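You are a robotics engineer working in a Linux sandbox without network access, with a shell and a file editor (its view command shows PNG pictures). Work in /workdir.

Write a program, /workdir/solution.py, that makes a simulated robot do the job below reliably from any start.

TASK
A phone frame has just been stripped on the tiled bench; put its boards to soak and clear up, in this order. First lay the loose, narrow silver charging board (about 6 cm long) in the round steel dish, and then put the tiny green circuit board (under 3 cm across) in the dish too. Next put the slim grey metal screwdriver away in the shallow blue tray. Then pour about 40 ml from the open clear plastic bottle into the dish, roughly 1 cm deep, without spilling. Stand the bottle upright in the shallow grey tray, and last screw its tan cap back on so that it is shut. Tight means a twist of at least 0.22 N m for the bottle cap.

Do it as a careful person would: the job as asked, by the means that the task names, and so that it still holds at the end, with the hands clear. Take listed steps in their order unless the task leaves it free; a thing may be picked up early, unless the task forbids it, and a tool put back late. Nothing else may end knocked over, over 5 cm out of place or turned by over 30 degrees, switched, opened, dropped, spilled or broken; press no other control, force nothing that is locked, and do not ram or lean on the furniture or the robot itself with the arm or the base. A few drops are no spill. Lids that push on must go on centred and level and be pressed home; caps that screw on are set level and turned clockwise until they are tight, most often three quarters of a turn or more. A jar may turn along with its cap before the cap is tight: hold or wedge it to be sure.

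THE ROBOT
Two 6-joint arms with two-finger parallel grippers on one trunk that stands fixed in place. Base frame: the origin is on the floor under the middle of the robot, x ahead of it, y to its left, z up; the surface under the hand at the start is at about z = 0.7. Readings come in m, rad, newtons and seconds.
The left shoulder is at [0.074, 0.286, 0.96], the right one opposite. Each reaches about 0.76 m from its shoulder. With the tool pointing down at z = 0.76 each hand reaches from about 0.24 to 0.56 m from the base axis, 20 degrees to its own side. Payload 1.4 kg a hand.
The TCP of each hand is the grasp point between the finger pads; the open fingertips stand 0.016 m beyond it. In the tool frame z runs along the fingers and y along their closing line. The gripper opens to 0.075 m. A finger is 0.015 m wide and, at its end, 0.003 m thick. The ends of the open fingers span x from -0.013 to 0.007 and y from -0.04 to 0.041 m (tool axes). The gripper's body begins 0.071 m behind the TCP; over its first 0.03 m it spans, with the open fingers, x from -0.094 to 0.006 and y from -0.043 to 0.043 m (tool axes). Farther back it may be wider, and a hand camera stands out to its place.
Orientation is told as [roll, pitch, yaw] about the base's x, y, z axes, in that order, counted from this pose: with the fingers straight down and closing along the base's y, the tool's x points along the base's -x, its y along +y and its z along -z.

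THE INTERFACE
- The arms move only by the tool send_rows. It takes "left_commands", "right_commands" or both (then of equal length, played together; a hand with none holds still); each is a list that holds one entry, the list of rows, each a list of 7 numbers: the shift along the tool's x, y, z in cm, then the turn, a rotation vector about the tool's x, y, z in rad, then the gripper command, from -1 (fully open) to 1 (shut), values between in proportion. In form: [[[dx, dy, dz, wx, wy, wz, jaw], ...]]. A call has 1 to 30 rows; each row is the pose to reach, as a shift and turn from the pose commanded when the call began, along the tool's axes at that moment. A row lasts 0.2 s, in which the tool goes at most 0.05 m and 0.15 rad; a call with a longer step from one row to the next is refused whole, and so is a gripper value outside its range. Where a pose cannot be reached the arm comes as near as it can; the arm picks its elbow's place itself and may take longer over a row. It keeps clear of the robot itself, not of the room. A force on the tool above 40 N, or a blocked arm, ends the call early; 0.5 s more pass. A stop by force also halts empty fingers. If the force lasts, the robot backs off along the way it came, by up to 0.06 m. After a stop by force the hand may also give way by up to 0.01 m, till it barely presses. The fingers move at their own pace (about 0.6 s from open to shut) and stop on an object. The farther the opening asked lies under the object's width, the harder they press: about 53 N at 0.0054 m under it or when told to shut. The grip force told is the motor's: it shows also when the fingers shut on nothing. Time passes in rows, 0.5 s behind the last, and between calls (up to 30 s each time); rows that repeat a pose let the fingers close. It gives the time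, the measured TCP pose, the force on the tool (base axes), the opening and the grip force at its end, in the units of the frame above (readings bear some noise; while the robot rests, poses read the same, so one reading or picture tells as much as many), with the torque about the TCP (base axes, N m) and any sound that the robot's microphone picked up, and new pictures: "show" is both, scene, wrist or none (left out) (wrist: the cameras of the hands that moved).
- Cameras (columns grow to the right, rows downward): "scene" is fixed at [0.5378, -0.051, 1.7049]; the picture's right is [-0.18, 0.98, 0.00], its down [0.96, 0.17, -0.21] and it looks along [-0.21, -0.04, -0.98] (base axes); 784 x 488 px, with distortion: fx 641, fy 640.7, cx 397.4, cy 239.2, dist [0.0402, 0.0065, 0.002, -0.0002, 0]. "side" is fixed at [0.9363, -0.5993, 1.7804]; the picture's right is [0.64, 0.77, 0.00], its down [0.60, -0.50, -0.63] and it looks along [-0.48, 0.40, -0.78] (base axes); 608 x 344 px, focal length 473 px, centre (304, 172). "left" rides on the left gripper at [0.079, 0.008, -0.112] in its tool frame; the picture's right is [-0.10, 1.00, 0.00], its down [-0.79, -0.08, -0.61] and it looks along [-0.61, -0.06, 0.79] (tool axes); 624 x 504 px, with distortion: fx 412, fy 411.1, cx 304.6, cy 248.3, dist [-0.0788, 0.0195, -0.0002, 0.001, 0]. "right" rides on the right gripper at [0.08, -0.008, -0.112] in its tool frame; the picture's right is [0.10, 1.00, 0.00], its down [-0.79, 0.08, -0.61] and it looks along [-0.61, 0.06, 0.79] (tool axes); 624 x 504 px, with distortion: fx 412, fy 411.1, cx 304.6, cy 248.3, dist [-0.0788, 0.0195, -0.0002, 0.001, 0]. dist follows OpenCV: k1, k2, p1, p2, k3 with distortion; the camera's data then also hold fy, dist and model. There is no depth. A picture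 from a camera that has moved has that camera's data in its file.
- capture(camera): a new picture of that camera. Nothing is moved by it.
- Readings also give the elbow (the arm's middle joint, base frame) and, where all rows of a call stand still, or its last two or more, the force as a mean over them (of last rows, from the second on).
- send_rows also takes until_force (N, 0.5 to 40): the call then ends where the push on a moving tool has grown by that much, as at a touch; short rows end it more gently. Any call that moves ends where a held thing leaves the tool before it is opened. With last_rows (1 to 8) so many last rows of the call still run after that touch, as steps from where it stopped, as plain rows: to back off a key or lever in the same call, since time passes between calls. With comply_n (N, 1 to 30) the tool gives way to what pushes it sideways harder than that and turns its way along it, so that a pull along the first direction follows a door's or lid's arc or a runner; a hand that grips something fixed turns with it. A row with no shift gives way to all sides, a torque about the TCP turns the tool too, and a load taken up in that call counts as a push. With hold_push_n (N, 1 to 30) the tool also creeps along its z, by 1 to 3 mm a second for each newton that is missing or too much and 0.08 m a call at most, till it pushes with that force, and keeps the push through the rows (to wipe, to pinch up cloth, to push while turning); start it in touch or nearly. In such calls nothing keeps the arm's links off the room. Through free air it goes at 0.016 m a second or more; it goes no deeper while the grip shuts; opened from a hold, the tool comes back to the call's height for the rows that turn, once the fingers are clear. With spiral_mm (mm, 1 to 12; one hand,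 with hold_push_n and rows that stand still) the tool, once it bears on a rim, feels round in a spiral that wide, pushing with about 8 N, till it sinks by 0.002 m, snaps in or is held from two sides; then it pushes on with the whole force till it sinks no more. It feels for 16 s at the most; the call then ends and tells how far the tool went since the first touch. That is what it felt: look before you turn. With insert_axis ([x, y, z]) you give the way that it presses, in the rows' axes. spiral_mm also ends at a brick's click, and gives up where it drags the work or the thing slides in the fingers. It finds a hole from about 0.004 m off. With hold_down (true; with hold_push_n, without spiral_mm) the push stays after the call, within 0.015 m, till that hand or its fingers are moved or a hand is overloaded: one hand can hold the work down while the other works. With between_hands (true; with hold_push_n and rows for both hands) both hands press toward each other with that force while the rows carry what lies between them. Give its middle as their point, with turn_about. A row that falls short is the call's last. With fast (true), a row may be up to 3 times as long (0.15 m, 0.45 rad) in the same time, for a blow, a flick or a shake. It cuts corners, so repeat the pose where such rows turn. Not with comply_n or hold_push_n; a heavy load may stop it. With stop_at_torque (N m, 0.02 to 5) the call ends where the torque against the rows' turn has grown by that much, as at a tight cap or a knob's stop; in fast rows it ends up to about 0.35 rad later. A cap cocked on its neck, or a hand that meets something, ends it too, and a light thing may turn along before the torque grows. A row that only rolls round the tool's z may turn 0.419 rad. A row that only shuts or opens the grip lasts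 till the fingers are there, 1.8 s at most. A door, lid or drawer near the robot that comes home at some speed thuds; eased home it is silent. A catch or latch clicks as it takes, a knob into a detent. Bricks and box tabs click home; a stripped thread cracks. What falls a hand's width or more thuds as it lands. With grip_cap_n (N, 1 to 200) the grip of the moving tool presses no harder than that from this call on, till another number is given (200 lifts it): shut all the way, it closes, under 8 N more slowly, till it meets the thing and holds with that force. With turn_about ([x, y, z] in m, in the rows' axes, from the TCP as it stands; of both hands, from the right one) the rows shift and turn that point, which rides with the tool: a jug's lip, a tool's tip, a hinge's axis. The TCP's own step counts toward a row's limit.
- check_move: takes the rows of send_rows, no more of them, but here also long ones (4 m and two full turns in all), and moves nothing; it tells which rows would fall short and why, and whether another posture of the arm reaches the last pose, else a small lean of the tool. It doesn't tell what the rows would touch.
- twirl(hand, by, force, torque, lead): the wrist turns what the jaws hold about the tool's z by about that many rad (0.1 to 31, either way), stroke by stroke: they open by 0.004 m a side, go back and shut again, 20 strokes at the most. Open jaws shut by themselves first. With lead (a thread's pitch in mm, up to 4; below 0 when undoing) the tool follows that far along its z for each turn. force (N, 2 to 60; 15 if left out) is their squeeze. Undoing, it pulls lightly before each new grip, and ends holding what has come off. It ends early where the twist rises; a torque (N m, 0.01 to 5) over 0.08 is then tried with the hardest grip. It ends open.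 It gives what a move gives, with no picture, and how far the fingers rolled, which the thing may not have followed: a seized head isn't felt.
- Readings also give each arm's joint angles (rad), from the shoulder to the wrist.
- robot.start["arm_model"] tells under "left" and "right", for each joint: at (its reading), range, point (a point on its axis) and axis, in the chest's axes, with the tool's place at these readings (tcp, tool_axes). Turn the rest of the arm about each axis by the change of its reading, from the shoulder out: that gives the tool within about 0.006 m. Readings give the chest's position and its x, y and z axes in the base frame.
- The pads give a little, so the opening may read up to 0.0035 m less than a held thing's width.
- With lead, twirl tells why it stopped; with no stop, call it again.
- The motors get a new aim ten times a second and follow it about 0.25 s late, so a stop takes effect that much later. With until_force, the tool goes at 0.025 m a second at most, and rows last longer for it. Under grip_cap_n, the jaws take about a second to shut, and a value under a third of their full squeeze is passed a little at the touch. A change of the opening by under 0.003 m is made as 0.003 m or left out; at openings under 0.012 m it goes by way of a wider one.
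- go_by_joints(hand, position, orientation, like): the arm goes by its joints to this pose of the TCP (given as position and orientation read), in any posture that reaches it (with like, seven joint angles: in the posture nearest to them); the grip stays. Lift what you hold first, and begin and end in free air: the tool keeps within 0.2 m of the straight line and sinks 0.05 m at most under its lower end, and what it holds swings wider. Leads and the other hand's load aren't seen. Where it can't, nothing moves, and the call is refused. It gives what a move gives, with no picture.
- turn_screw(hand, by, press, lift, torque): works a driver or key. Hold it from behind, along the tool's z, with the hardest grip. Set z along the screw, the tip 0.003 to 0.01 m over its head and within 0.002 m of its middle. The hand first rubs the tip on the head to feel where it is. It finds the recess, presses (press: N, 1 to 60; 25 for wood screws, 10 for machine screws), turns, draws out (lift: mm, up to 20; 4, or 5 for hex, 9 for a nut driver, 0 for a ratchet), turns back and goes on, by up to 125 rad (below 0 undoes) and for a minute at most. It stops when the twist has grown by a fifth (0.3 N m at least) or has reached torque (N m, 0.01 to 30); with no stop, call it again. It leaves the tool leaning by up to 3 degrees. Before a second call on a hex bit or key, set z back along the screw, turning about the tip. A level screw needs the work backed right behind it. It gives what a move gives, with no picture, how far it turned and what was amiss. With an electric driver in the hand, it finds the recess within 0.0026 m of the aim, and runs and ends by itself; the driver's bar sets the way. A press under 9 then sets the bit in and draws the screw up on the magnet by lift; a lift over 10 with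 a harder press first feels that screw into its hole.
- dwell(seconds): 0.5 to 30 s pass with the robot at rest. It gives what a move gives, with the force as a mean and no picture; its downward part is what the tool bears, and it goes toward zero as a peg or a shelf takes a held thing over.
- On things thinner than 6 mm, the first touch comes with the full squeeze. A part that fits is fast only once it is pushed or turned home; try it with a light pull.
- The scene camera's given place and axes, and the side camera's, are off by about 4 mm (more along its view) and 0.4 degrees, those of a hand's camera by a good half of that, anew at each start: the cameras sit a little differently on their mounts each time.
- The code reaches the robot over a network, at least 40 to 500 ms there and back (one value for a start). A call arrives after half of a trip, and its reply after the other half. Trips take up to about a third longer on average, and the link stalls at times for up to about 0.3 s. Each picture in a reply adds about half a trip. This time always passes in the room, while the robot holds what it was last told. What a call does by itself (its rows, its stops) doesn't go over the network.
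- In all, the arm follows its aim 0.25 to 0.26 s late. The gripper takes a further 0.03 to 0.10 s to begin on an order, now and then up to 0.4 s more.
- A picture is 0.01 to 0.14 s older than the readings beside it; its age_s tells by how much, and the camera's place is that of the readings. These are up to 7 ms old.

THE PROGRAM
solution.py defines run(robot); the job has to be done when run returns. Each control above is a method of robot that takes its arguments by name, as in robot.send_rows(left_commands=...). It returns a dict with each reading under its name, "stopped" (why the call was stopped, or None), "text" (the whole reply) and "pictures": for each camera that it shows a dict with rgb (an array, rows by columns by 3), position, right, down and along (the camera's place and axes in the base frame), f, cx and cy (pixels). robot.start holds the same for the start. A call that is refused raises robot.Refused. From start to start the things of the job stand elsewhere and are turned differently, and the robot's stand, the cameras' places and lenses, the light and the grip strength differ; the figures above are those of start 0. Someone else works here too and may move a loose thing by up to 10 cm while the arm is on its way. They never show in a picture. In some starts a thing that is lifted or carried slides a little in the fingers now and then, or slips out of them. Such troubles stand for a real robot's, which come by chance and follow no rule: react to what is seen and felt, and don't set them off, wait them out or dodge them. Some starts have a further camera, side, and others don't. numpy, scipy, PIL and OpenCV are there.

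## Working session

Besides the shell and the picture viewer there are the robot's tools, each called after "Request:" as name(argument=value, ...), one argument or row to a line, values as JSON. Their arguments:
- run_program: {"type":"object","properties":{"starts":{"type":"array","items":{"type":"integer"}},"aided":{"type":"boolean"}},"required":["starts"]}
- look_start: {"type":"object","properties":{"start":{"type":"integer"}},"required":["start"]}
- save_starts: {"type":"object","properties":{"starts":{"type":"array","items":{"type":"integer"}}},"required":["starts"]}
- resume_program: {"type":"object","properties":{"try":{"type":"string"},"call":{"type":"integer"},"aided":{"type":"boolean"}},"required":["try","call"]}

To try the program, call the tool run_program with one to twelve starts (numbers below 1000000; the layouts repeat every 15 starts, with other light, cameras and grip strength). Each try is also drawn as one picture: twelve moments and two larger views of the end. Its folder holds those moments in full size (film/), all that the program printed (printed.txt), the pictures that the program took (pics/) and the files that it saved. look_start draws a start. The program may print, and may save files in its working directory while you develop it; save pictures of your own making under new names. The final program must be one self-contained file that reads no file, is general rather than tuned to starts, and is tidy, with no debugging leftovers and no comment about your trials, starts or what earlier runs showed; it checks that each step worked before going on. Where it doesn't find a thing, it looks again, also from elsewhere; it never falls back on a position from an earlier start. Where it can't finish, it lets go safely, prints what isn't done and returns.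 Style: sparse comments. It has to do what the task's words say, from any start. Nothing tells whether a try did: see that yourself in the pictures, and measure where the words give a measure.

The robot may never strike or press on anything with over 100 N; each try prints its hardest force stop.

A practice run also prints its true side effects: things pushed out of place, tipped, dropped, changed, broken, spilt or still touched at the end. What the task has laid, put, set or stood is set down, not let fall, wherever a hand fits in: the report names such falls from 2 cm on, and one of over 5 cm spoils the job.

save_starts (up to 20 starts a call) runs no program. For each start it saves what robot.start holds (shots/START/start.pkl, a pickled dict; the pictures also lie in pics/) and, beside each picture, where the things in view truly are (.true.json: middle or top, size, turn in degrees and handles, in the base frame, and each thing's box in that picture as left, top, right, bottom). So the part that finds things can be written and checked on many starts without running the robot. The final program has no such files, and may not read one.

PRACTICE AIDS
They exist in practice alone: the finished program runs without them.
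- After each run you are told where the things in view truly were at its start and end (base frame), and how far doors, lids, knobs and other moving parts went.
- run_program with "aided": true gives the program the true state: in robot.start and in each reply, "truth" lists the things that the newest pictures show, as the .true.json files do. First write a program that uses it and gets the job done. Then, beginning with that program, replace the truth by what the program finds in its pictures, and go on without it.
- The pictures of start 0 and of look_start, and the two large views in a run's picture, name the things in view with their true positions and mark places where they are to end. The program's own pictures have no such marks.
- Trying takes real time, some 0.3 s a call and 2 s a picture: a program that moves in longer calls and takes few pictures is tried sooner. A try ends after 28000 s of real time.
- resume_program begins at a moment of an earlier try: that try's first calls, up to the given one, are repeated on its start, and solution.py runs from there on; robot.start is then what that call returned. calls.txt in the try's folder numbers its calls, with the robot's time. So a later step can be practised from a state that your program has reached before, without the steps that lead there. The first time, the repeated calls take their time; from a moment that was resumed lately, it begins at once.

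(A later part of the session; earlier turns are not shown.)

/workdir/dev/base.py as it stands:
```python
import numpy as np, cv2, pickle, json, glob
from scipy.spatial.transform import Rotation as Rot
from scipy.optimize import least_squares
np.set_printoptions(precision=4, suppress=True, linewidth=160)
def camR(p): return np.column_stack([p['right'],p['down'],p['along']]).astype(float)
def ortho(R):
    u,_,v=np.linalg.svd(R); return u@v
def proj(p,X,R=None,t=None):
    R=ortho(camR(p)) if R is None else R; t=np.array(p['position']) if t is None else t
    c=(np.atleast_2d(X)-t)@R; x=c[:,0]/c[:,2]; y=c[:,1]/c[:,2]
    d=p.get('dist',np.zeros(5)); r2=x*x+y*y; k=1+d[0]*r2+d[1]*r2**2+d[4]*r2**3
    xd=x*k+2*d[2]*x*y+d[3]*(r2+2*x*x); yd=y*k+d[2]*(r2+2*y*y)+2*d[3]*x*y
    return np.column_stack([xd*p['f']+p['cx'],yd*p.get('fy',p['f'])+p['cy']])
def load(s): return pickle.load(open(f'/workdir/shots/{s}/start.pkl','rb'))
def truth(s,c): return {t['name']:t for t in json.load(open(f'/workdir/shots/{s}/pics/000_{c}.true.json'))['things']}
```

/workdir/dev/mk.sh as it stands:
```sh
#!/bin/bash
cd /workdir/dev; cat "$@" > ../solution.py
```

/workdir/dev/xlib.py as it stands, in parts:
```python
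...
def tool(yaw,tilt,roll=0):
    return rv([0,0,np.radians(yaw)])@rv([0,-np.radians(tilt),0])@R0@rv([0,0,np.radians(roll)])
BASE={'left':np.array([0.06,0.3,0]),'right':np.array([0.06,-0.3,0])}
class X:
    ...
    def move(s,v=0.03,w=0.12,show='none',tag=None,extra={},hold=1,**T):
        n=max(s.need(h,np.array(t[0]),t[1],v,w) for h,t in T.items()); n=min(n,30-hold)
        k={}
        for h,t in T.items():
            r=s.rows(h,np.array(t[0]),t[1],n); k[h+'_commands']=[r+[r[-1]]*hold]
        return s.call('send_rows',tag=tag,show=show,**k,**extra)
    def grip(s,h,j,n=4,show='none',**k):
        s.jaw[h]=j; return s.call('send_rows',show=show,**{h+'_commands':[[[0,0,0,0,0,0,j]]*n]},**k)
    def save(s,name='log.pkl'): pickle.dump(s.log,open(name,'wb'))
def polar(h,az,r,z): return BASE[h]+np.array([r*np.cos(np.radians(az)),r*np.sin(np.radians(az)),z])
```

```bash
cd /workdir; ls runs/002_start0 runs/002_start0/pics | head -40; head -c 5000 runs/002_start0/printed.txt | cut -c1-700; head -5 runs/002_start0/calls.txt; df -h . | tail -1
```

```text
runs/002_start0:
calls.txt
film
film.png
log.pkl
pics
printed.txt
solution.py

runs/002_start0/pics:
000_left.json
000_left.png
000_right.json
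000_right.png
000_scene.json
000_scene.png
000_side.json
000_side.png
002_scene.json
002_scene.png
003_side.json
003_side.png
007_left.json
007_left.png
009_left.json
009_left.png
012_left.json
012_left.png
014_left.json
014_left.png
016_left.json
016_left.png
019_left.json
019_left.png
021_left.json
021_left.png
023_left.json
023_left.png
026_left.json
026_left.png
dict_keys(['stopped', 'text', 't', 'left_position', 'left_orientation', 'left_contact_force', 'left_moment', 'left_grip_width', 'left_grasp_force', 'left_joint angles', 'left_elbow', 'right_position', 'right_orientation', 'right_contact_force', 'right_moment', 'right_grip_width', 'right_grasp_force', 'right_joint angles', 'right_elbow', 'chest position', 'chest axes', 'truth', 'pictures', 'arm_model'])
[{'name': 'charging board', 'centre': [0.334, 0.073, 0.702], 'size': [0.016, 0.062, 0.004], 'yaw': 14.0, 'tilt': 0, 'foot_top_z': [0.7, 0.704]}, {'name': 'dish', 'top': [0.529, -0.134, 0.704], 'size': [0.056, 0.056], 'yaw': 172.0}, {'name': 'small circuit board', 'centre': [0.327, 0.174, 0.701], 'size': [0.028, 0.024, 0.001], 'yaw': -60.0, 'tilt': 0, 'foot_top_z': [0.7, 0.701]}, {'name': 'steel alcohol dish', 'centre': [0.529, -0.134, 0.716], 'size': [0.088, 0.086, 0.032], 'yaw': 172.0, 'tilt': 0, 'foot_top_z': [0.7, 0.732]}, {'name': 'grey precision screwdriver', 'centre': [0.443, 0.214, 0.704], 'size': [0.099, 0.008, 0.009], 'yaw': 33.0, 'tilt': 0, 'foot_top_z': [0.7, 0.709]}, {'name': 'bo
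t: 5.4
left_position: [0.1586, 0.4705, 0.9994]
left_orientation: [-0.005, 0.011, 1.045]
left_contact_force: [-1.4, -2.9, -1.7]
left_moment: [0.0, 0.02, 0.02]
left_grip_width: 0.075
left_grasp_force: 0.1
left_joint angles: [-1.049, -0.108, 0.0, 1.852, 1.408, 1.566, -0.005]
left_elbow: [0.0561, 0.2929, 1.2222]
right_position: [0.1586, -0.4725, 1.0009]
right_orientation: [-0.004, -0.002, -1.04]
right_contact_force: [-0.2, 3.1, -1.8]
right_moment: [-0.01, 0.01, -0.06]
right_grip_width: 0.075
right_grasp_force: 0.0
right_joint angles: [-1.047, -0.11, 0.0, 1.847, 1.405, 1.574, -0.007]
right_elbow: [0.0551, -0.2922, 1.2221]
left joints allow a turn about the tool's z of: [2.094, -2.269]
right joints allow a turn about the tool's z of: [2.094, -2.094]
chest position: [-0.0, -0.0, 0.9601]
chest axes: [[1.0, 0.0, 0.0], [0.0, 1.0, 0.0], [0.0, 0.0, 1.0]] dict_keys(['stopped', 'text', 't', 'left_position', 'left_orientation', 'left_contact_force', 'left_moment', 'left_grip_width', 'left_grasp_force', 'left_joint angles', 'left_elbow', 'right_position', 'right_orientation', 'right_contact_force', 'right_moment', 'right_grip_width', 'right_grasp_force', 'right_joint angles', 'right_elbow', "left joints allow a turn about the tool's z of", "right joints allow a turn about the tool's z of", 'chest position', 'chest axes', 'truth', 'pictures']) dict_keys(['scene'])
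dict_keys(['stopped', 'text', 'taken', 'truth', 'pictures']) taken
left 0 [-0.3946  3.4525  1.084 ] [ 0.6547 -0.0123 -0.3472] [-1.4, 0.7, 1.0] 11.2
left 1 [-0.982  -2.9008 -3.7594] [-0.1669  0.6413  0.1764] [1.7, -1.5, -0.2] 15.5
left 2 [1.1091 0.7645 4.3805] [ 0.1892 -1.0299 -0.6142] [-1.4, 1.1, -0.7] 18.7
left 3 [ 0.6786 -1.5972 -4.8365] [-0.5702  0.8074  0.8318] [3.8, -1.3, 1.1] 20.8
left 4 [ 37.6714 174.9987  16.0773] [ 6.7389 -9.9488 29.7008] [3.5, -1.8, 1.7] 22.0
left 5 [ 1.4646  2.8538 -0.049 ] [ 0.3653 -0.0953 -0.6375] [3.0, -0.5, 0.9] 24.2
left 6 [-4.9372 -2.3523  3.3664] [-0.5405 -0.4447  0.1609] [-0.7, 0.6, 0.3] 26.8
left 7 [ 3.6189  2.0898 -4.0882] [ 0.9272  0.1459 -0.3761] [2.5, -2.1, 0.1] 29.1
left 8 [-2.3121  0.3141  3.9713] [-0.2715 -0.603  -0.1668] [-5.6, 0.6, -2.1] 31.7
left 9 [ 3.325  -3.2136 -1.8227] [-0.7618  0.6747  0.6406] [4.1, -0.5, 1.2] 33.9
left 10 [-2.2464  0.0691  0.2279] [0.1693 0.2158 0.3339] [3.1, -1.2, 1.8] 35.7
left 11 [-3.1341  1.8956  1.7945] [ 0.5462 -0.5808 -1.0946] [-6.9, 1.7, -3.3] 38.1
left 12 [ 2.6175 -3.3846  3.5498] [-1.0173  0.2756  1.1039] [0.6, 0.6, 1.8] 42.8
left 13 [-0.4044  2.0677 -1.6355] [ 1.0164 -0.2163 -0.9687] [-4.1, 3.9, -2.6] 44.8
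left 14 [ 2.1917 -4.1423 -2.6488] [-0.035  -0.3117  0.4434] [0.9, -1.4, 0.9] 47.0
left 15 [-2.9423  1.7427  1.6744] [-0.1352  0.176   0.085 ] [-2.3, 1.6, 0.3] 48.6
left 16 [-0.7215 -2.266  -1.5424] [-0.8301  0.2398 -0.4382] [-4.8, 1.7, -2.2] 52.5
left 17 [ 2.6798  2.3397 -9.3274] [1.4402 0.4321 0.8311] [-0.2, -0.4, -1.9] 55.7
left 18 [ 2.9212 -3.3334  5.0133] [-0.8933 -0.7037 -0.1633] [2.7, -1.9, 0.8] 58.1
left 19 [-3.3805 -0.7262  0.2761] [ 0.184   0.9127 -0.6219] [1.7, -2.2, 0.6] 60.7
left 20 [-0.218   2.543   3.6526] [-0.2706 -1.1926  0.4212] [-5.0, 3.2, -2.0] 62
1 2.7 s send_rows
2 5.4 s send_rows
3 5.7 s capture
4 8.5 s send_rows
5 11.2 s send_rows
/dev/vda        252G  1.6G   80G   2% /
```

View /workdir/runs/002_start0/film.png

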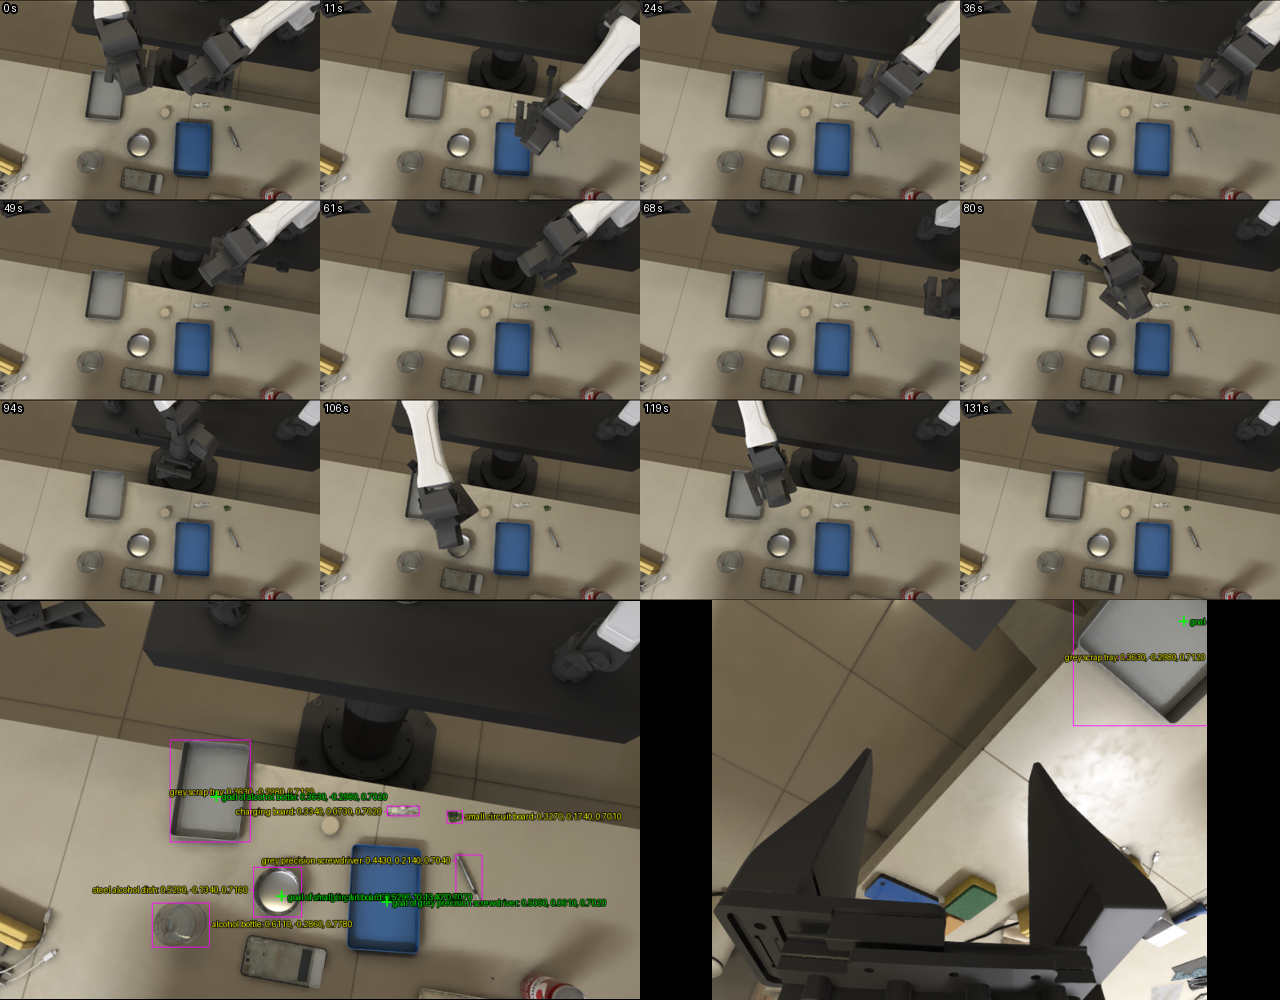

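```bash
cd /workdir/dev; cat > mont.py <<'E'
import cv2,numpy as np,sys,glob,os
def mont(ims,cols,name,labels=None,scale=1.0):
    out=[]
    H=max(i.shape[0] for i in ims); W=max(i.shape[1] for i in ims)
    for k,i in enumerate(ims):
        if i.ndim==2: i=cv2.cvtColor(i,cv2.COLOR_GRAY2BGR)
        c=np.zeros((H,W,3),np.uint8); c[:i.shape[0],:i.shape[1]]=i
        c=cv2.resize(c,None,fx=scale,fy=scale,interpolation=cv2.INTER_AREA if scale<1 else cv2.INTER_CUBIC)
        if labels: cv2.putText(c,str(labels[k]),(4,16),0,0.5,(0,0,255),1,cv2.LINE_AA)
        out.append(c)
    while len(out)%cols: out.append(np.zeros_like(out[0]))
    cv2.imwrite('/workdir/v/'+name+'.png',np.vstack([np.hstack(out[i:i+cols]) for i in range(0,len(out),cols)]))
if __name__=='__main__':
    run,cols,scale=sys.argv[1],int(sys.argv[2]),float(sys.argv[3])
    d=glob.glob(f'/workdir/runs/{run}*')[0]
    fs=[f for p in sys.argv[4:] for f in sorted(glob.glob(f'{d}/pics/{p}.png'))]
    mont([cv2.imread(f) for f in fs],cols,'m',[os.path.basename(f)[:-4] for f in fs],scale)
E
python3 mont.py 002 4 0.6 '01?_left' '02?_left' '06?_right' '07[0-7]_right'; python3 -c "
import pickle
L=pickle.load(open('../runs/002_start0/log.pkl','rb'))
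for t,k,o in L[5:16]:
    print(t,o['text'][-400:] if t=='send_rows' and len(o['text'])>1100 else len(o['text']))
print([o for t,k,o in L if t=='cal_left'][0]['truth'])
"
```

```text
send_rows 779
cal_left 5
send_rows 784
cal_left 5
send_rows 783
cal_left 5
send_rows 776
cal_left 5
send_rows 927
cal_left 5
send_rows 784
[{'name': 'charging board', 'centre': [0.334, 0.073, 0.702], 'size': [0.016, 0.062, 0.004], 'yaw': 14.0, 'tilt': 0, 'foot_top_z': [0.7, 0.704]}, {'name': 'dish', 'top': [0.529, -0.134, 0.704], 'size': [0.056, 0.056], 'yaw': 172.0}, {'name': 'small circuit board', 'centre': [0.327, 0.174, 0.701], 'size': [0.028, 0.024, 0.001], 'yaw': -60.0, 'tilt': 0, 'foot_top_z': [0.7, 0.701]}, {'name': 'steel alcohol dish', 'centre': [0.529, -0.134, 0.716], 'size': [0.088, 0.086, 0.032], 'yaw': 172.0, 'tilt': 0, 'foot_top_z': [0.7, 0.732]}, {'name': 'grey precision screwdriver', 'centre': [0.443, 0.214, 0.704], 'size': [0.099, 0.008, 0.009], 'yaw': 33.0, 'tilt': 0, 'foot_top_z': [0.7, 0.709]}, {'name': 'board tray', 'top': [0.505, 0.061, 0.702], 'size': [0.176, 0.116], 'yaw': 6.0}, {'name': 'alcohol bottle', 'centre': [0.611, -0.286, 0.778], 'size': [0.071, 0.071, 0.156], 'yaw': 104.0, 'tilt': 0, 'foot_top_z': [0.7, 0.856]}, {'name': 'scrap tray', 'top': [0.363, -0.298, 0.702], 'size': [0.176, 0.116], 'yaw': -175.0}, {'name': 'blue board tray', 'centre': [0.505, 0.061, 0.712], 'size': [0.19, 0.13, 0.024], 'yaw': 6.0, 'tilt': 0, 'foot_top_z': [0.7, 0.724]}, {'name': 'bottle cap', 'centre': [0.39, -0.06, 0.711], 'size': [0.033, 0.033, 0.022], 'yaw': -90.0, 'tilt': 0, 'foot_top_z': [0.7, 0.722]}, {'name': 'foil tape strip', 'centre': [0.634, -0.062, 0.702], 'size': [0.018, 0.024, 0.0], 'yaw': -90.0, 'tilt': 0, 'foot_top_z': [0.702, 0.702]}, {'name': 'foil tape tail', 'centre':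 [0.654, -0.062, 0.702], 'moves': 'turns', 'axis': [0.0, -1.0, 0.0], 'pivot': [0.646, -0.062, 0.702], 'now': -0.2, 'shut_open': [0.0, 100.0]}, {'name': 'foil tape tail', 'centre': [0.67, -0.062, 0.702], 'moves': 'turns', 'axis': [0.0, -1.0, 0.0], 'pivot': [0.662, -0.062, 0.702], 'now': 0.2, 'shut_open': [0.0, 100.0]}, {'name': 'stripped phone frame', 'centre': [0.65, -0.1, 0.703], 'size': [0.15, 0.072, 0.006], 'yaw': -90.0, 'tilt': 0, 'foot_top_z': [0.7, 0.705]}, {'name': 'empty red can', 'centre': [0.616, 0.354, 0.768], 'size': [0.054, 0.054, 0.136], 'yaw': -132.0, 'tilt': 0, 'foot_top_z': [0.7, 0.836]}, {'name': 'grey scrap tray', 'centre': [0.363, -0.298, 0.712], 'size': [0.19, 0.13, 0.024], 'yaw': -175.0, 'tilt': 0, 'foot_top_z': [0.7, 0.724]}]
```

View /workdir/v/m.png

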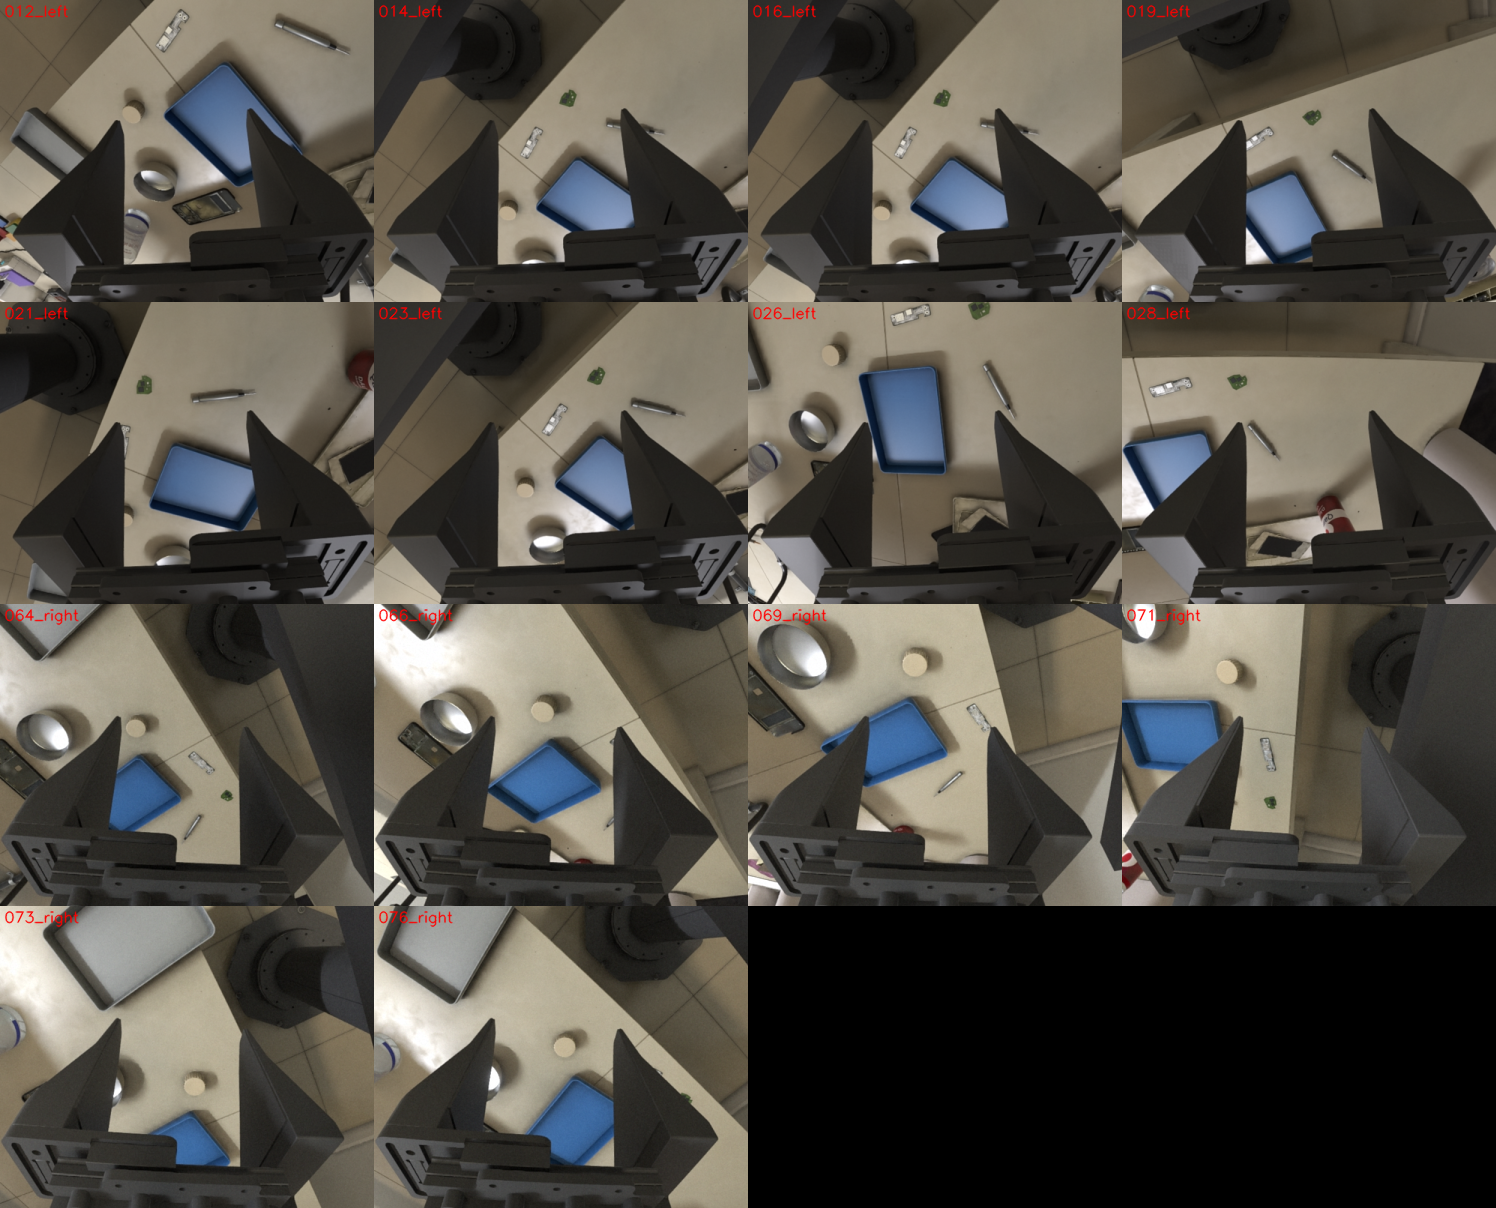

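```bash
cd /workdir/dev; cat > x2.py <<'E'
def run(robot):
    x=X(robot); T=x.truth
    park=dict(left=(polar('left',60,0.2,1.0),tool(60,0)),right=(polar('right',-60,0.2,1.0),tool(-60,0)))
    def c(n): return np.array(T[n]['centre'])
    def az(h,p): d=p-BASE[h]; return np.degrees(np.arctan2(d[1],d[0]))
    x.move(left=(polar('left',0,0.24,1.0),tool(0,0)),right=(polar('right',0,0.24,1.0),tool(0,0)))
    b=c('alcohol bottle'); a=az('right',b); rb=np.linalg.norm((b-BASE['right'])[:2])
    for dr,z,t in [(-0.2,0.86,20),(-0.12,0.84,20),(-0.12,0.80,35),(-0.07,0.80,35),(-0.07,0.84,45),(-0.07,0.87,35),(-0.06,0.9,20),(-0.15,0.92,20)]:
        x.move(right=(polar('right',a,rb+dr,z),tool(a,t)),show='wrist',tag='bottle')
    for n,h,t,dz in [('steel alcohol dish','right',5,0.08),('bottle cap','right',0,0.05),('grey scrap tray','right',0,0.12),('charging board','left',0,0.04),('small circuit board','left',0,0.03),('grey precision screwdriver','left',0,0.04),('blue board tray','left',0,0.12)]:
        if n=='charging board': x.move(right=(polar('right',0,0.24,1.0),tool(0,0)))
        p=c(n); a=az(h,p)
        x.move(**{h:(p+[0,0,0.15],tool(a,t))})
        x.move(**{h:(p+[0,0,dz],tool(a,t))},show='wrist',tag=n)
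        x.move(**{h:(p+[0,0,0.15],tool(a,t))})
    x.grip('left',1,show='wrist'); x.grip('left',0,show='wrist')
    x.save()
E
./mk.sh xlib.py x2.py
```

```text
(no output)
```

Request:
run_program(
  starts=[0],
  aided=true,
)

```text
start 0: the program ran to its end; ended at 58 s after 33 calls; force stops 0; side effects: none; picture: runs/003_start0/film.png
truly, at the start (base frame, m): charging board middle [0.334, 0.073, 0.702], turned 14.0 degrees; dish top [0.529, -0.134, 0.704], turned 172.0 degrees; small circuit board middle [0.327, 0.174, 0.701], turned -60.0 degrees; steel alcohol dish middle [0.529, -0.134, 0.716], turned 172.0 degrees; grey precision screwdriver middle [0.443, 0.214, 0.704], turned 33.0 degrees; board tray top [0.505, 0.061, 0.702], turned 6.0 degrees; alcohol bottle middle [0.611, -0.286, 0.778], turned 104.0 degrees; scrap tray top [0.363, -0.298, 0.702], turned -175.0 degrees; bottle cap middle [0.39, -0.06, 0.711], turned -90.0 degrees; grey scrap tray middle [0.363, -0.298, 0.712], turned -175.0 degrees; blue board tray middle [0.505, 0.061, 0.712], turned 6.0 degrees
truly, at the end (base frame, m): charging board middle [0.334, 0.073, 0.702], turned 14.0 degrees; dish top [0.529, -0.134, 0.704], turned 172.0 degrees; small circuit board middle [0.327, 0.174, 0.701], turned -60.0 degrees; steel alcohol dish middle [0.529, -0.134, 0.716], turned 172.0 degrees; grey precision screwdriver middle [0.443, 0.214, 0.704], turned 33.0 degrees; board tray top [0.505, 0.061, 0.702], turned 6.0 degrees; alcohol bottle middle [0.611, -0.286, 0.778], turned 104.0 degrees; scrap tray top [0.363, -0.298, 0.702], turned -175.0 degrees; blue board tray middle [0.505, 0.061, 0.712], turned 6.0 degrees; bottle cap middle [0.39, -0.06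, 0.711], turned -90.0 degrees; foil tape strip middle [0.634, -0.062, 0.702], turned -90.0 degrees; foil tape tail middle [0.654, -0.062, 0.702], turned to -0.2 degrees (shut 0.0, open 100.0); foil tape tail middle [0.67, -0.062, 0.702], turned to 0.2 degrees (shut 0.0, open 100.0); white backlight panel middle [0.717, 0.226, 0.713], turned -128.0 degrees; small ivory phone shell middle [0.729, 0.201, 0.709], turned -95.0 degrees; stripped phone frame middle [0.65, -0.1, 0.703], turned -90.0 degrees
truly, parts that move: foil tape tail turns from 0 (shut) to 100 (open) degrees: -0.2 at the start, -0.2 to -0.2 on the way, -0.2 at the end; foil tape tail turns from 0 (shut) to 100 (open) degrees: 0.2 at the start, 0.2 to 0.2 on the way, 0.2 at the end; far board catch slides from 0 (shut) to 1 (open) mm: -0 at the start, -0 to -0 on the way, -0 at the end; foil tape tail turns from 0 (shut) to 100 (open) degrees: -0.2 at the start, -0.2 to -0.2 on the way, -0.2 at the end
```

```bash
cd /workdir/dev; ls ../runs/003_start0/pics/*.png | xargs -n1 basename | tr '\n' ' '; python3 mont.py 003 3 0.85 '00[1-9]_right' '010_right' '011_right'; cp ../v/m.png ../v/m1.png;  python3 mont.py 003 3 0.85 '01[2-9]_*' '02?_*' '03?_*'
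```

```text
000_left.png 000_right.png 000_scene.png 000_side.png 002_right.png 003_right.png 005_right.png 006_right.png 007_right.png 008_right.png 010_right.png 011_right.png 014_right.png 018_right.png 022_right.png 027_left.png 031_left.png 035_left.png 039_left.png 041_left.png 042_left.png 
```

View /workdir/v/m1.png

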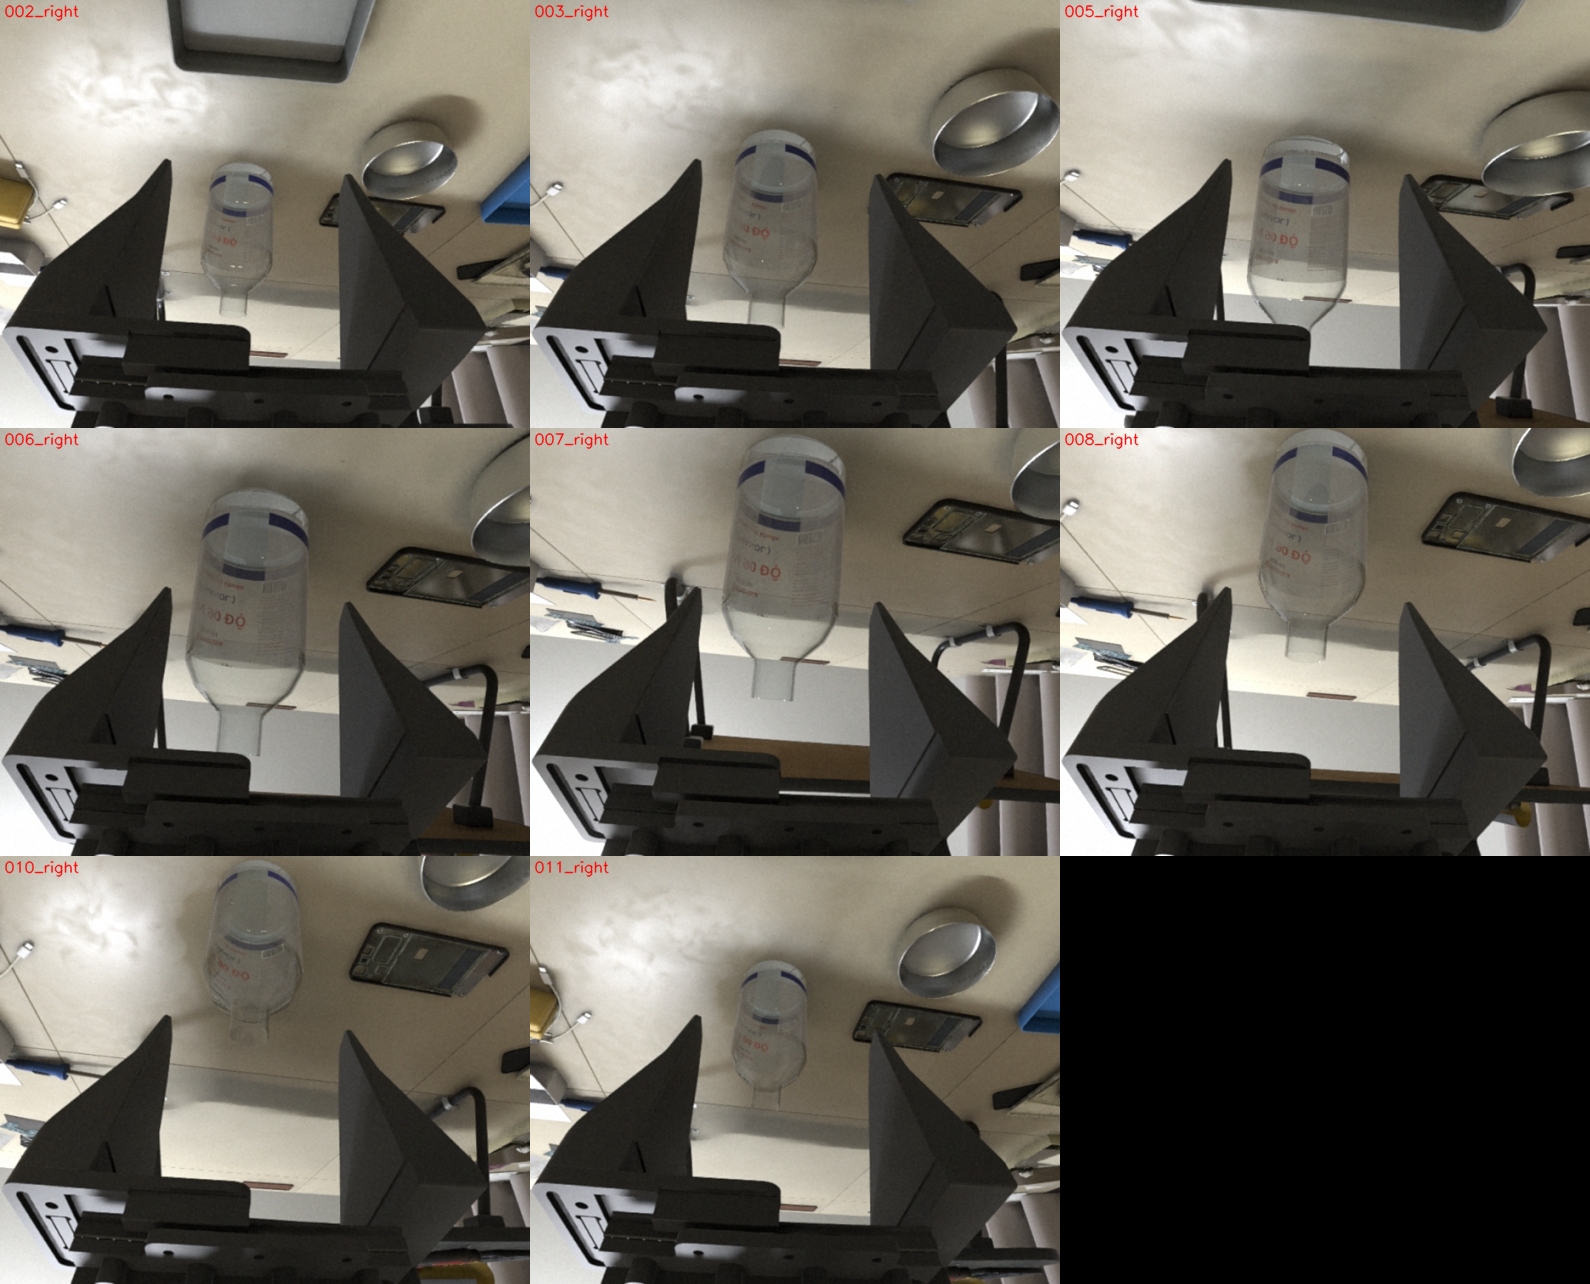

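View /workdir/v/m.png

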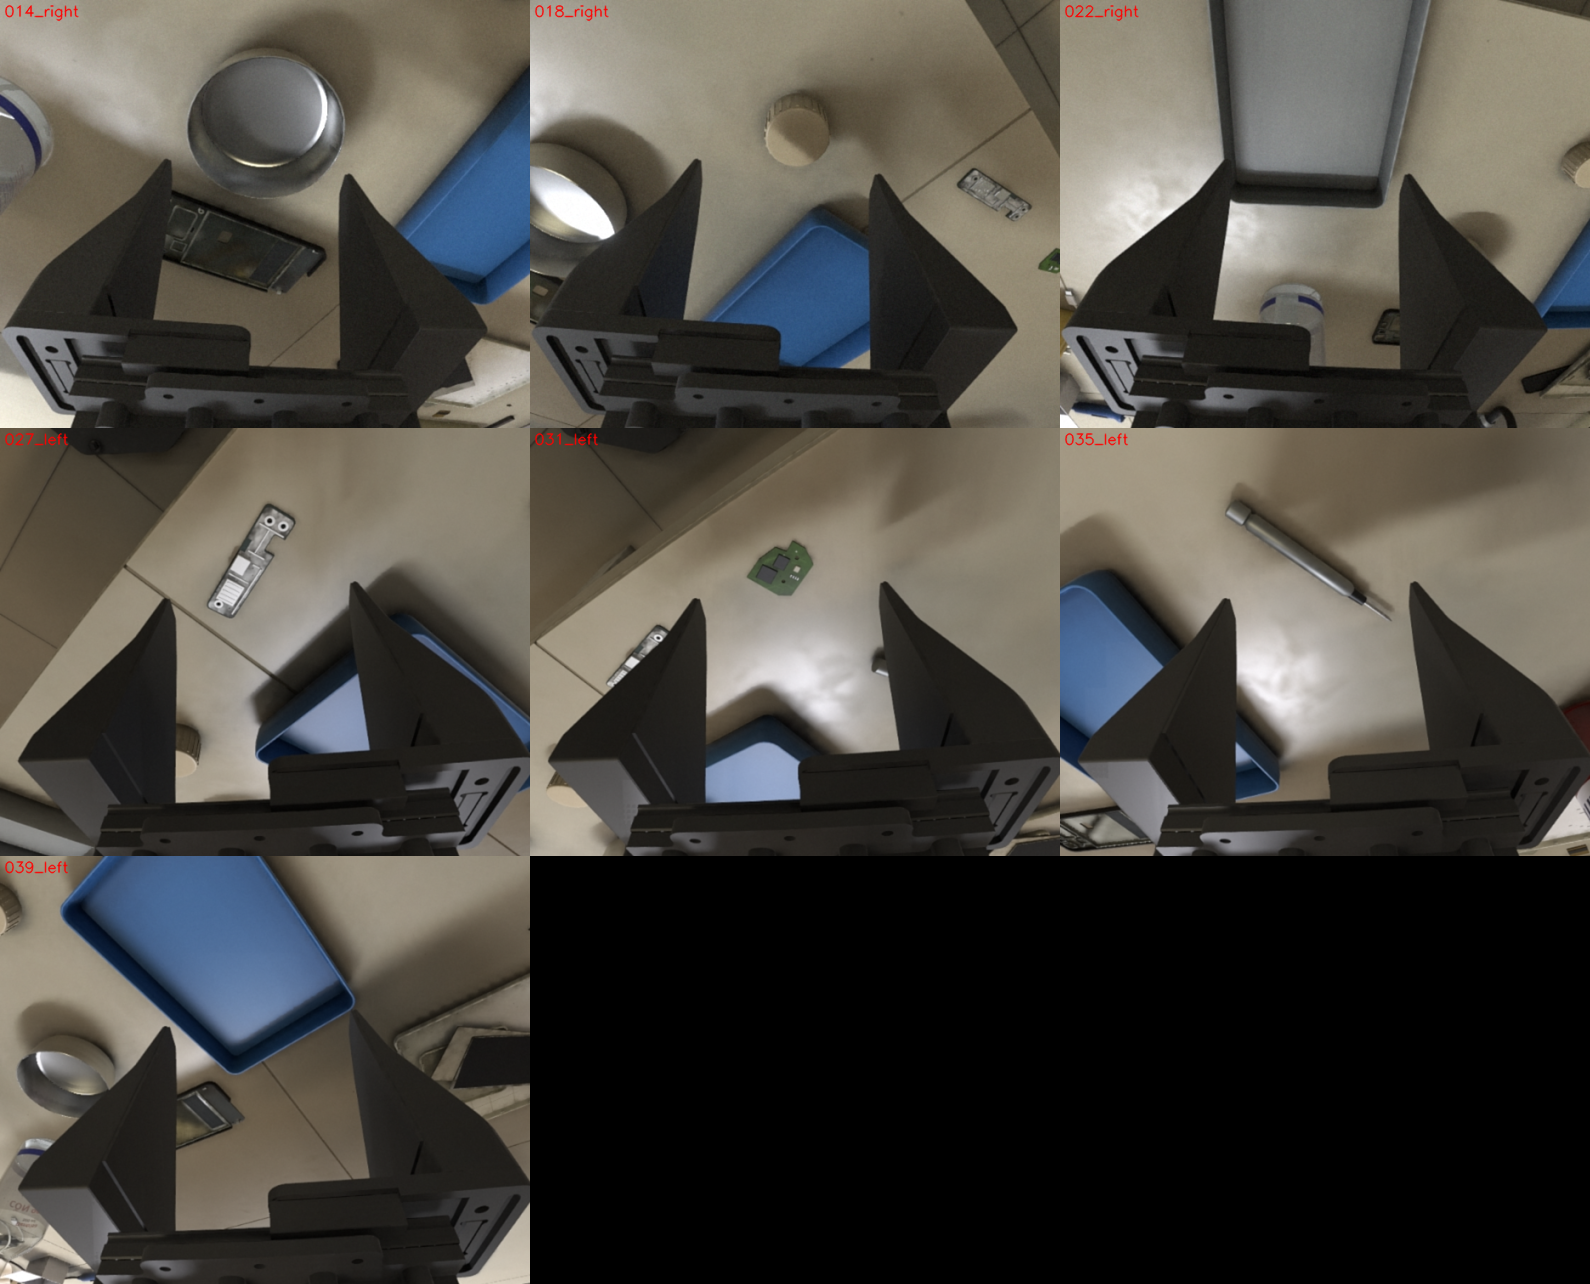

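```bash
cd /workdir/dev; python3 -c "
from mont import *
ims=[]
for f,(x,y) in [('005',(290,270)),('006',(295,230)),('007',(300,170)),('010',(300,170))]:
    im=cv2.imread(f'../runs/003_start0/pics/{f}_right.png')[max(0,y-170):y+170,x-90:x+90][::-1,::-1]
    im=cv2.resize(im,None,fx=2.3,fy=2.3,interpolation=cv2.INTER_CUBIC)
    ims.append(np.clip((im.astype(float)-50)*2.2,0,255).astype(np.uint8))
mont(ims,4,'m')
"
```

```text
(no output)
```

View /workdir/v/m.png

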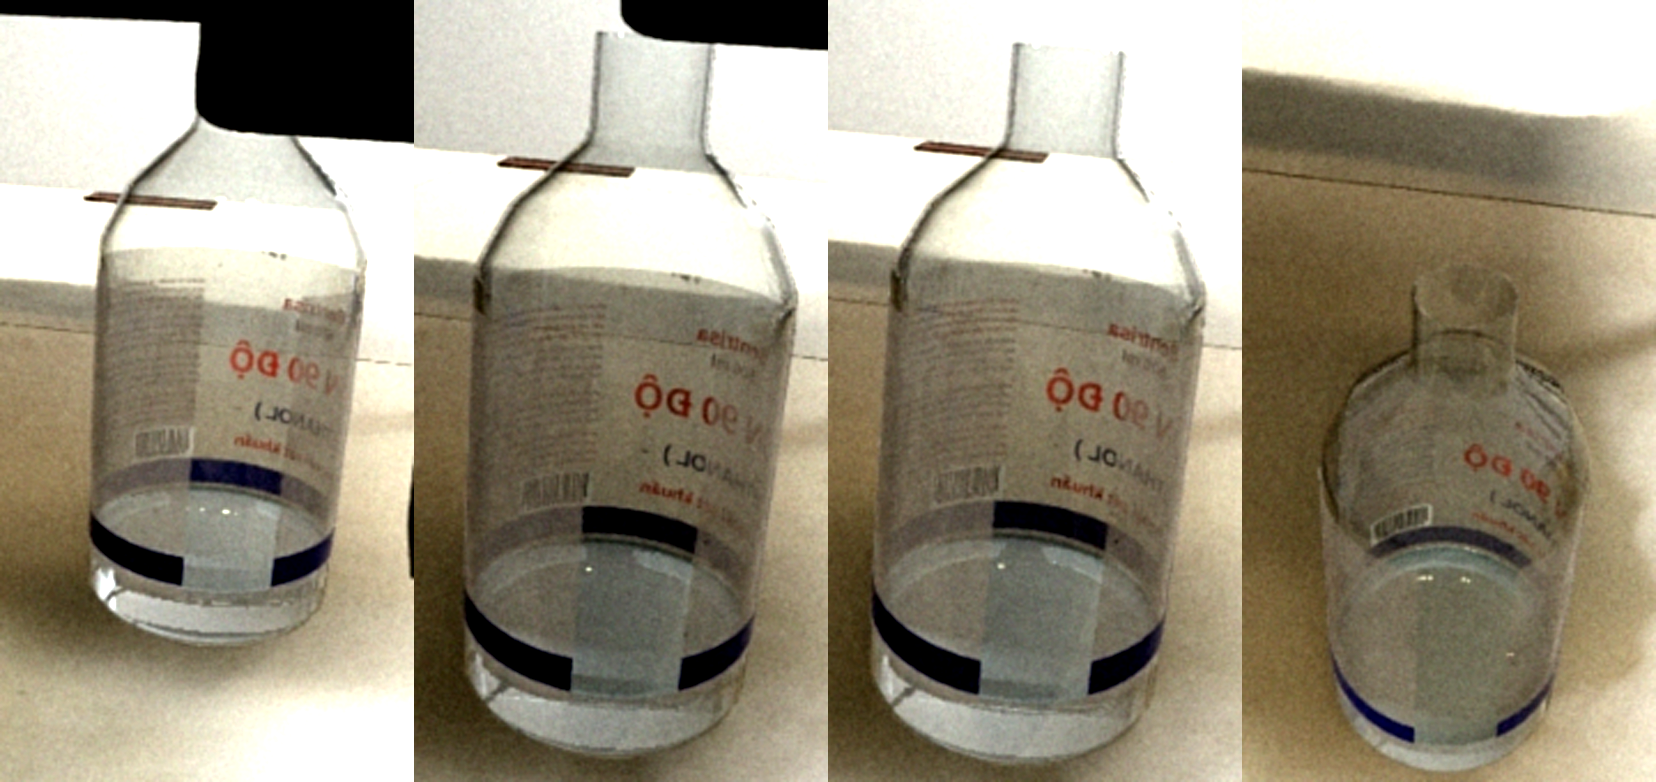

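```bash
cd /workdir/dev; python3 -c "
from mont import *
from base import *
ims=[];lab=[]
for s in range(20):
    best=None
    for c in ['right','side']:
        T=truth(s,c)
        if 'alcohol bottle' in T and 'box' in T['alcohol bottle']:
            b=T['alcohol bottle']['box']; a=(b[2]-b[0])*(b[3]-b[1])
            if c=='right' and (b[2]-b[0]<55 or b[3]-b[1]<80): continue
            if best is None or a>best[0]: best=(a,c,b)
    if not best: continue
    a,c,b=best
    im=cv2.imread(f'../shots/{s}/pics/000_{c}.png')[max(0,b[1]-5):b[3]+5,max(0,b[0]-5):b[2]+5]
    if c=='right': im=im[::-1,::-1]
    k=min(220/im.shape[1],330/im.shape[0]); im=cv2.resize(im,None,fx=k,fy=k,interpolation=cv2.INTER_CUBIC)
    ims.append(np.clip((im.astype(float)-40)*2,0,255).astype(np.uint8)); lab.append(f'{s} {c}')
mont(ims,7,'m',lab)
"
```

```text
(no output)
```

View /workdir/v/m.png

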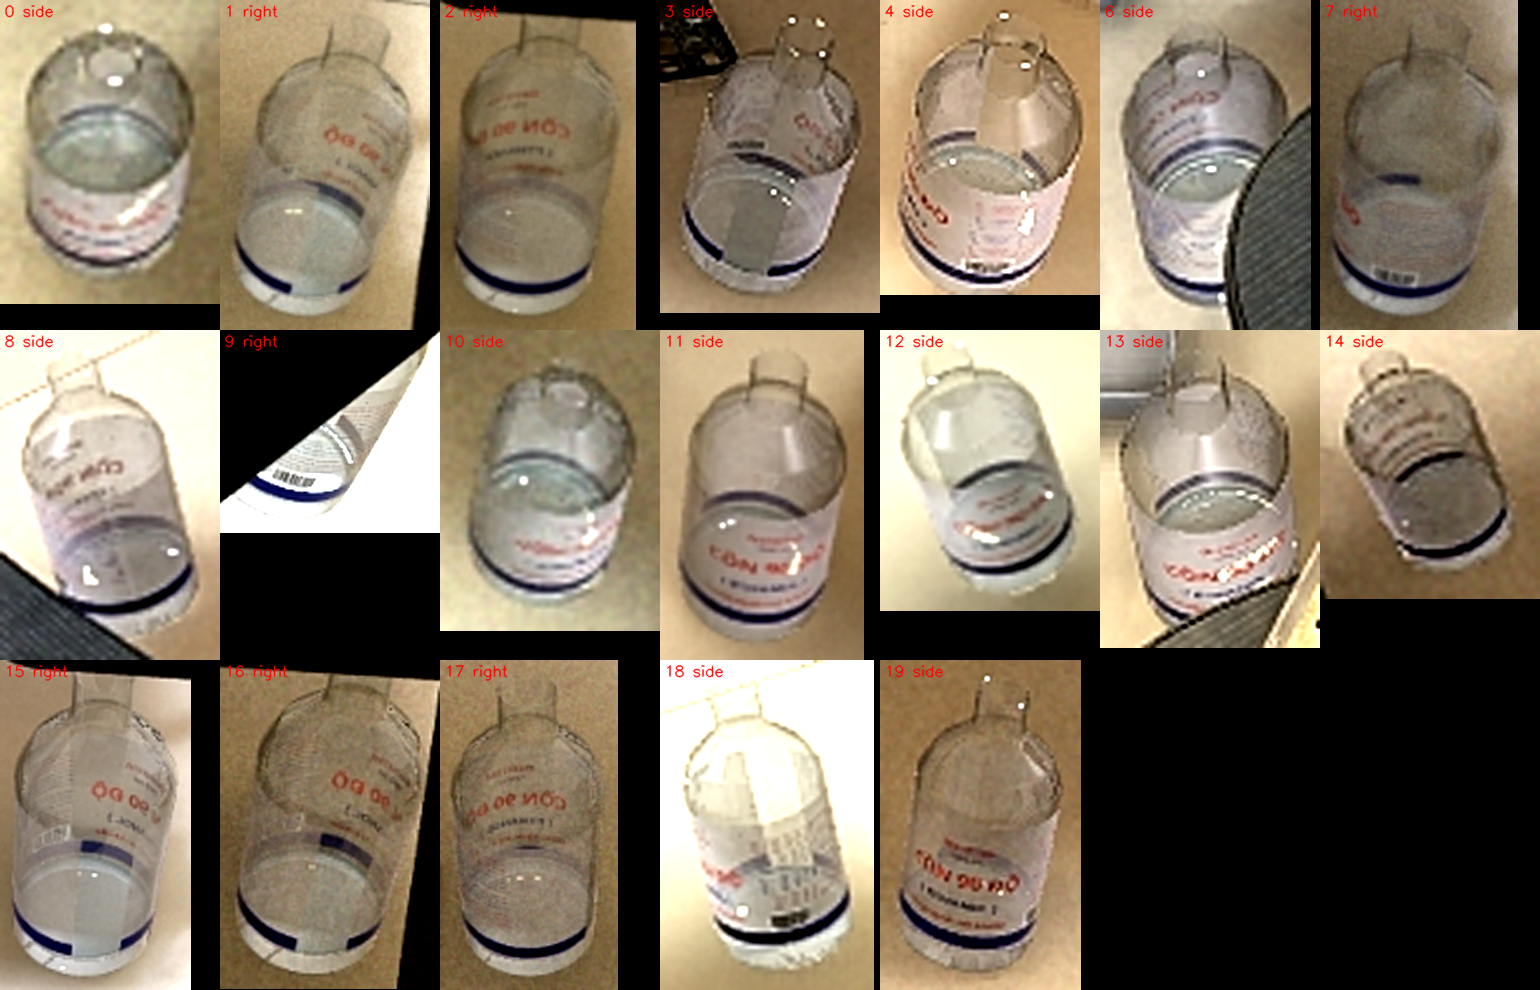

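```bash
cd /workdir/dev; cat > e3.py <<'E'
from kin import *
from mont import mont
from scipy.ndimage import map_coordinates
L=pickle.load(open('../runs/002_start0/log.pkl','rb'))+pickle.load(open('../runs/003_start0/log.pkl','rb'))
views=[];last=None
for t,k,o in L:
    if 'left_position' in o: last=o
    for c,p in (o.get('pictures') or {}).items():
        if c in('left','right') and last[c+'_grip_width']>0.07: views.append(dict(h=c,p=p,q=np.array(last[c+'_joint angles'])[J],o=last))
masks={}
for h in('left','right'):
    g=np.array([v['p']['rgb'].astype(float).mean(2) for v in views if v['h']==h])
    m=(np.percentile(g,75,axis=0)<75).astype(np.uint8); m[440:]=1
    n,lab=cv2.connectedComponents(m); m=(lab==lab[-1,300]).astype(np.uint8)
    masks[h]=cv2.dilate(m,np.ones((9,9),np.uint8))
pickle.dump((views,masks,L[0][2]),open('views0.pkl','wb'))
print(len(views))
mont([masks['left']*255,masks['right']*255],2,'m1',scale=0.5)
def ortho_im(p,R,t,c,half,res,z):
    n=int(2*half/res); u,v=np.meshgrid(np.arange(n),np.arange(n))
    X=np.column_stack([c[0]-half+(v.ravel()+.5)*res,c[1]-half+(u.ravel()+.5)*res,np.full(n*n,z)])
    uv=proj(p,X,R,t).astype(np.float32).reshape(n,n,2)
    return cv2.remap(p['rgb'],uv[...,0],uv[...,1],cv2.INTER_CUBIC)[...,::-1]
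ims=[]
for f,b in [('031_left',(240,110,350,220)),('027_left',(230,80,370,230)),('018_right',(260,95,370,205)),('035_left',(185,70,405,240)),('014_right',(210,45,420,245)),('039_left',(60,0,260,200)),('022_right',(170,100,410,260)),('041_left',(200,100,420,320))]:
    im=cv2.imread(f'../runs/003_start0/pics/{f}.png')[b[1]:b[3],b[0]:b[2]]; k=390/max(im.shape[:2]); ims.append(cv2.resize(im,None,fx=k,fy=k,interpolation=cv2.INTER_CUBIC))
mont(ims,4,'m')
E
python3 e3.py
```

```text
63
```

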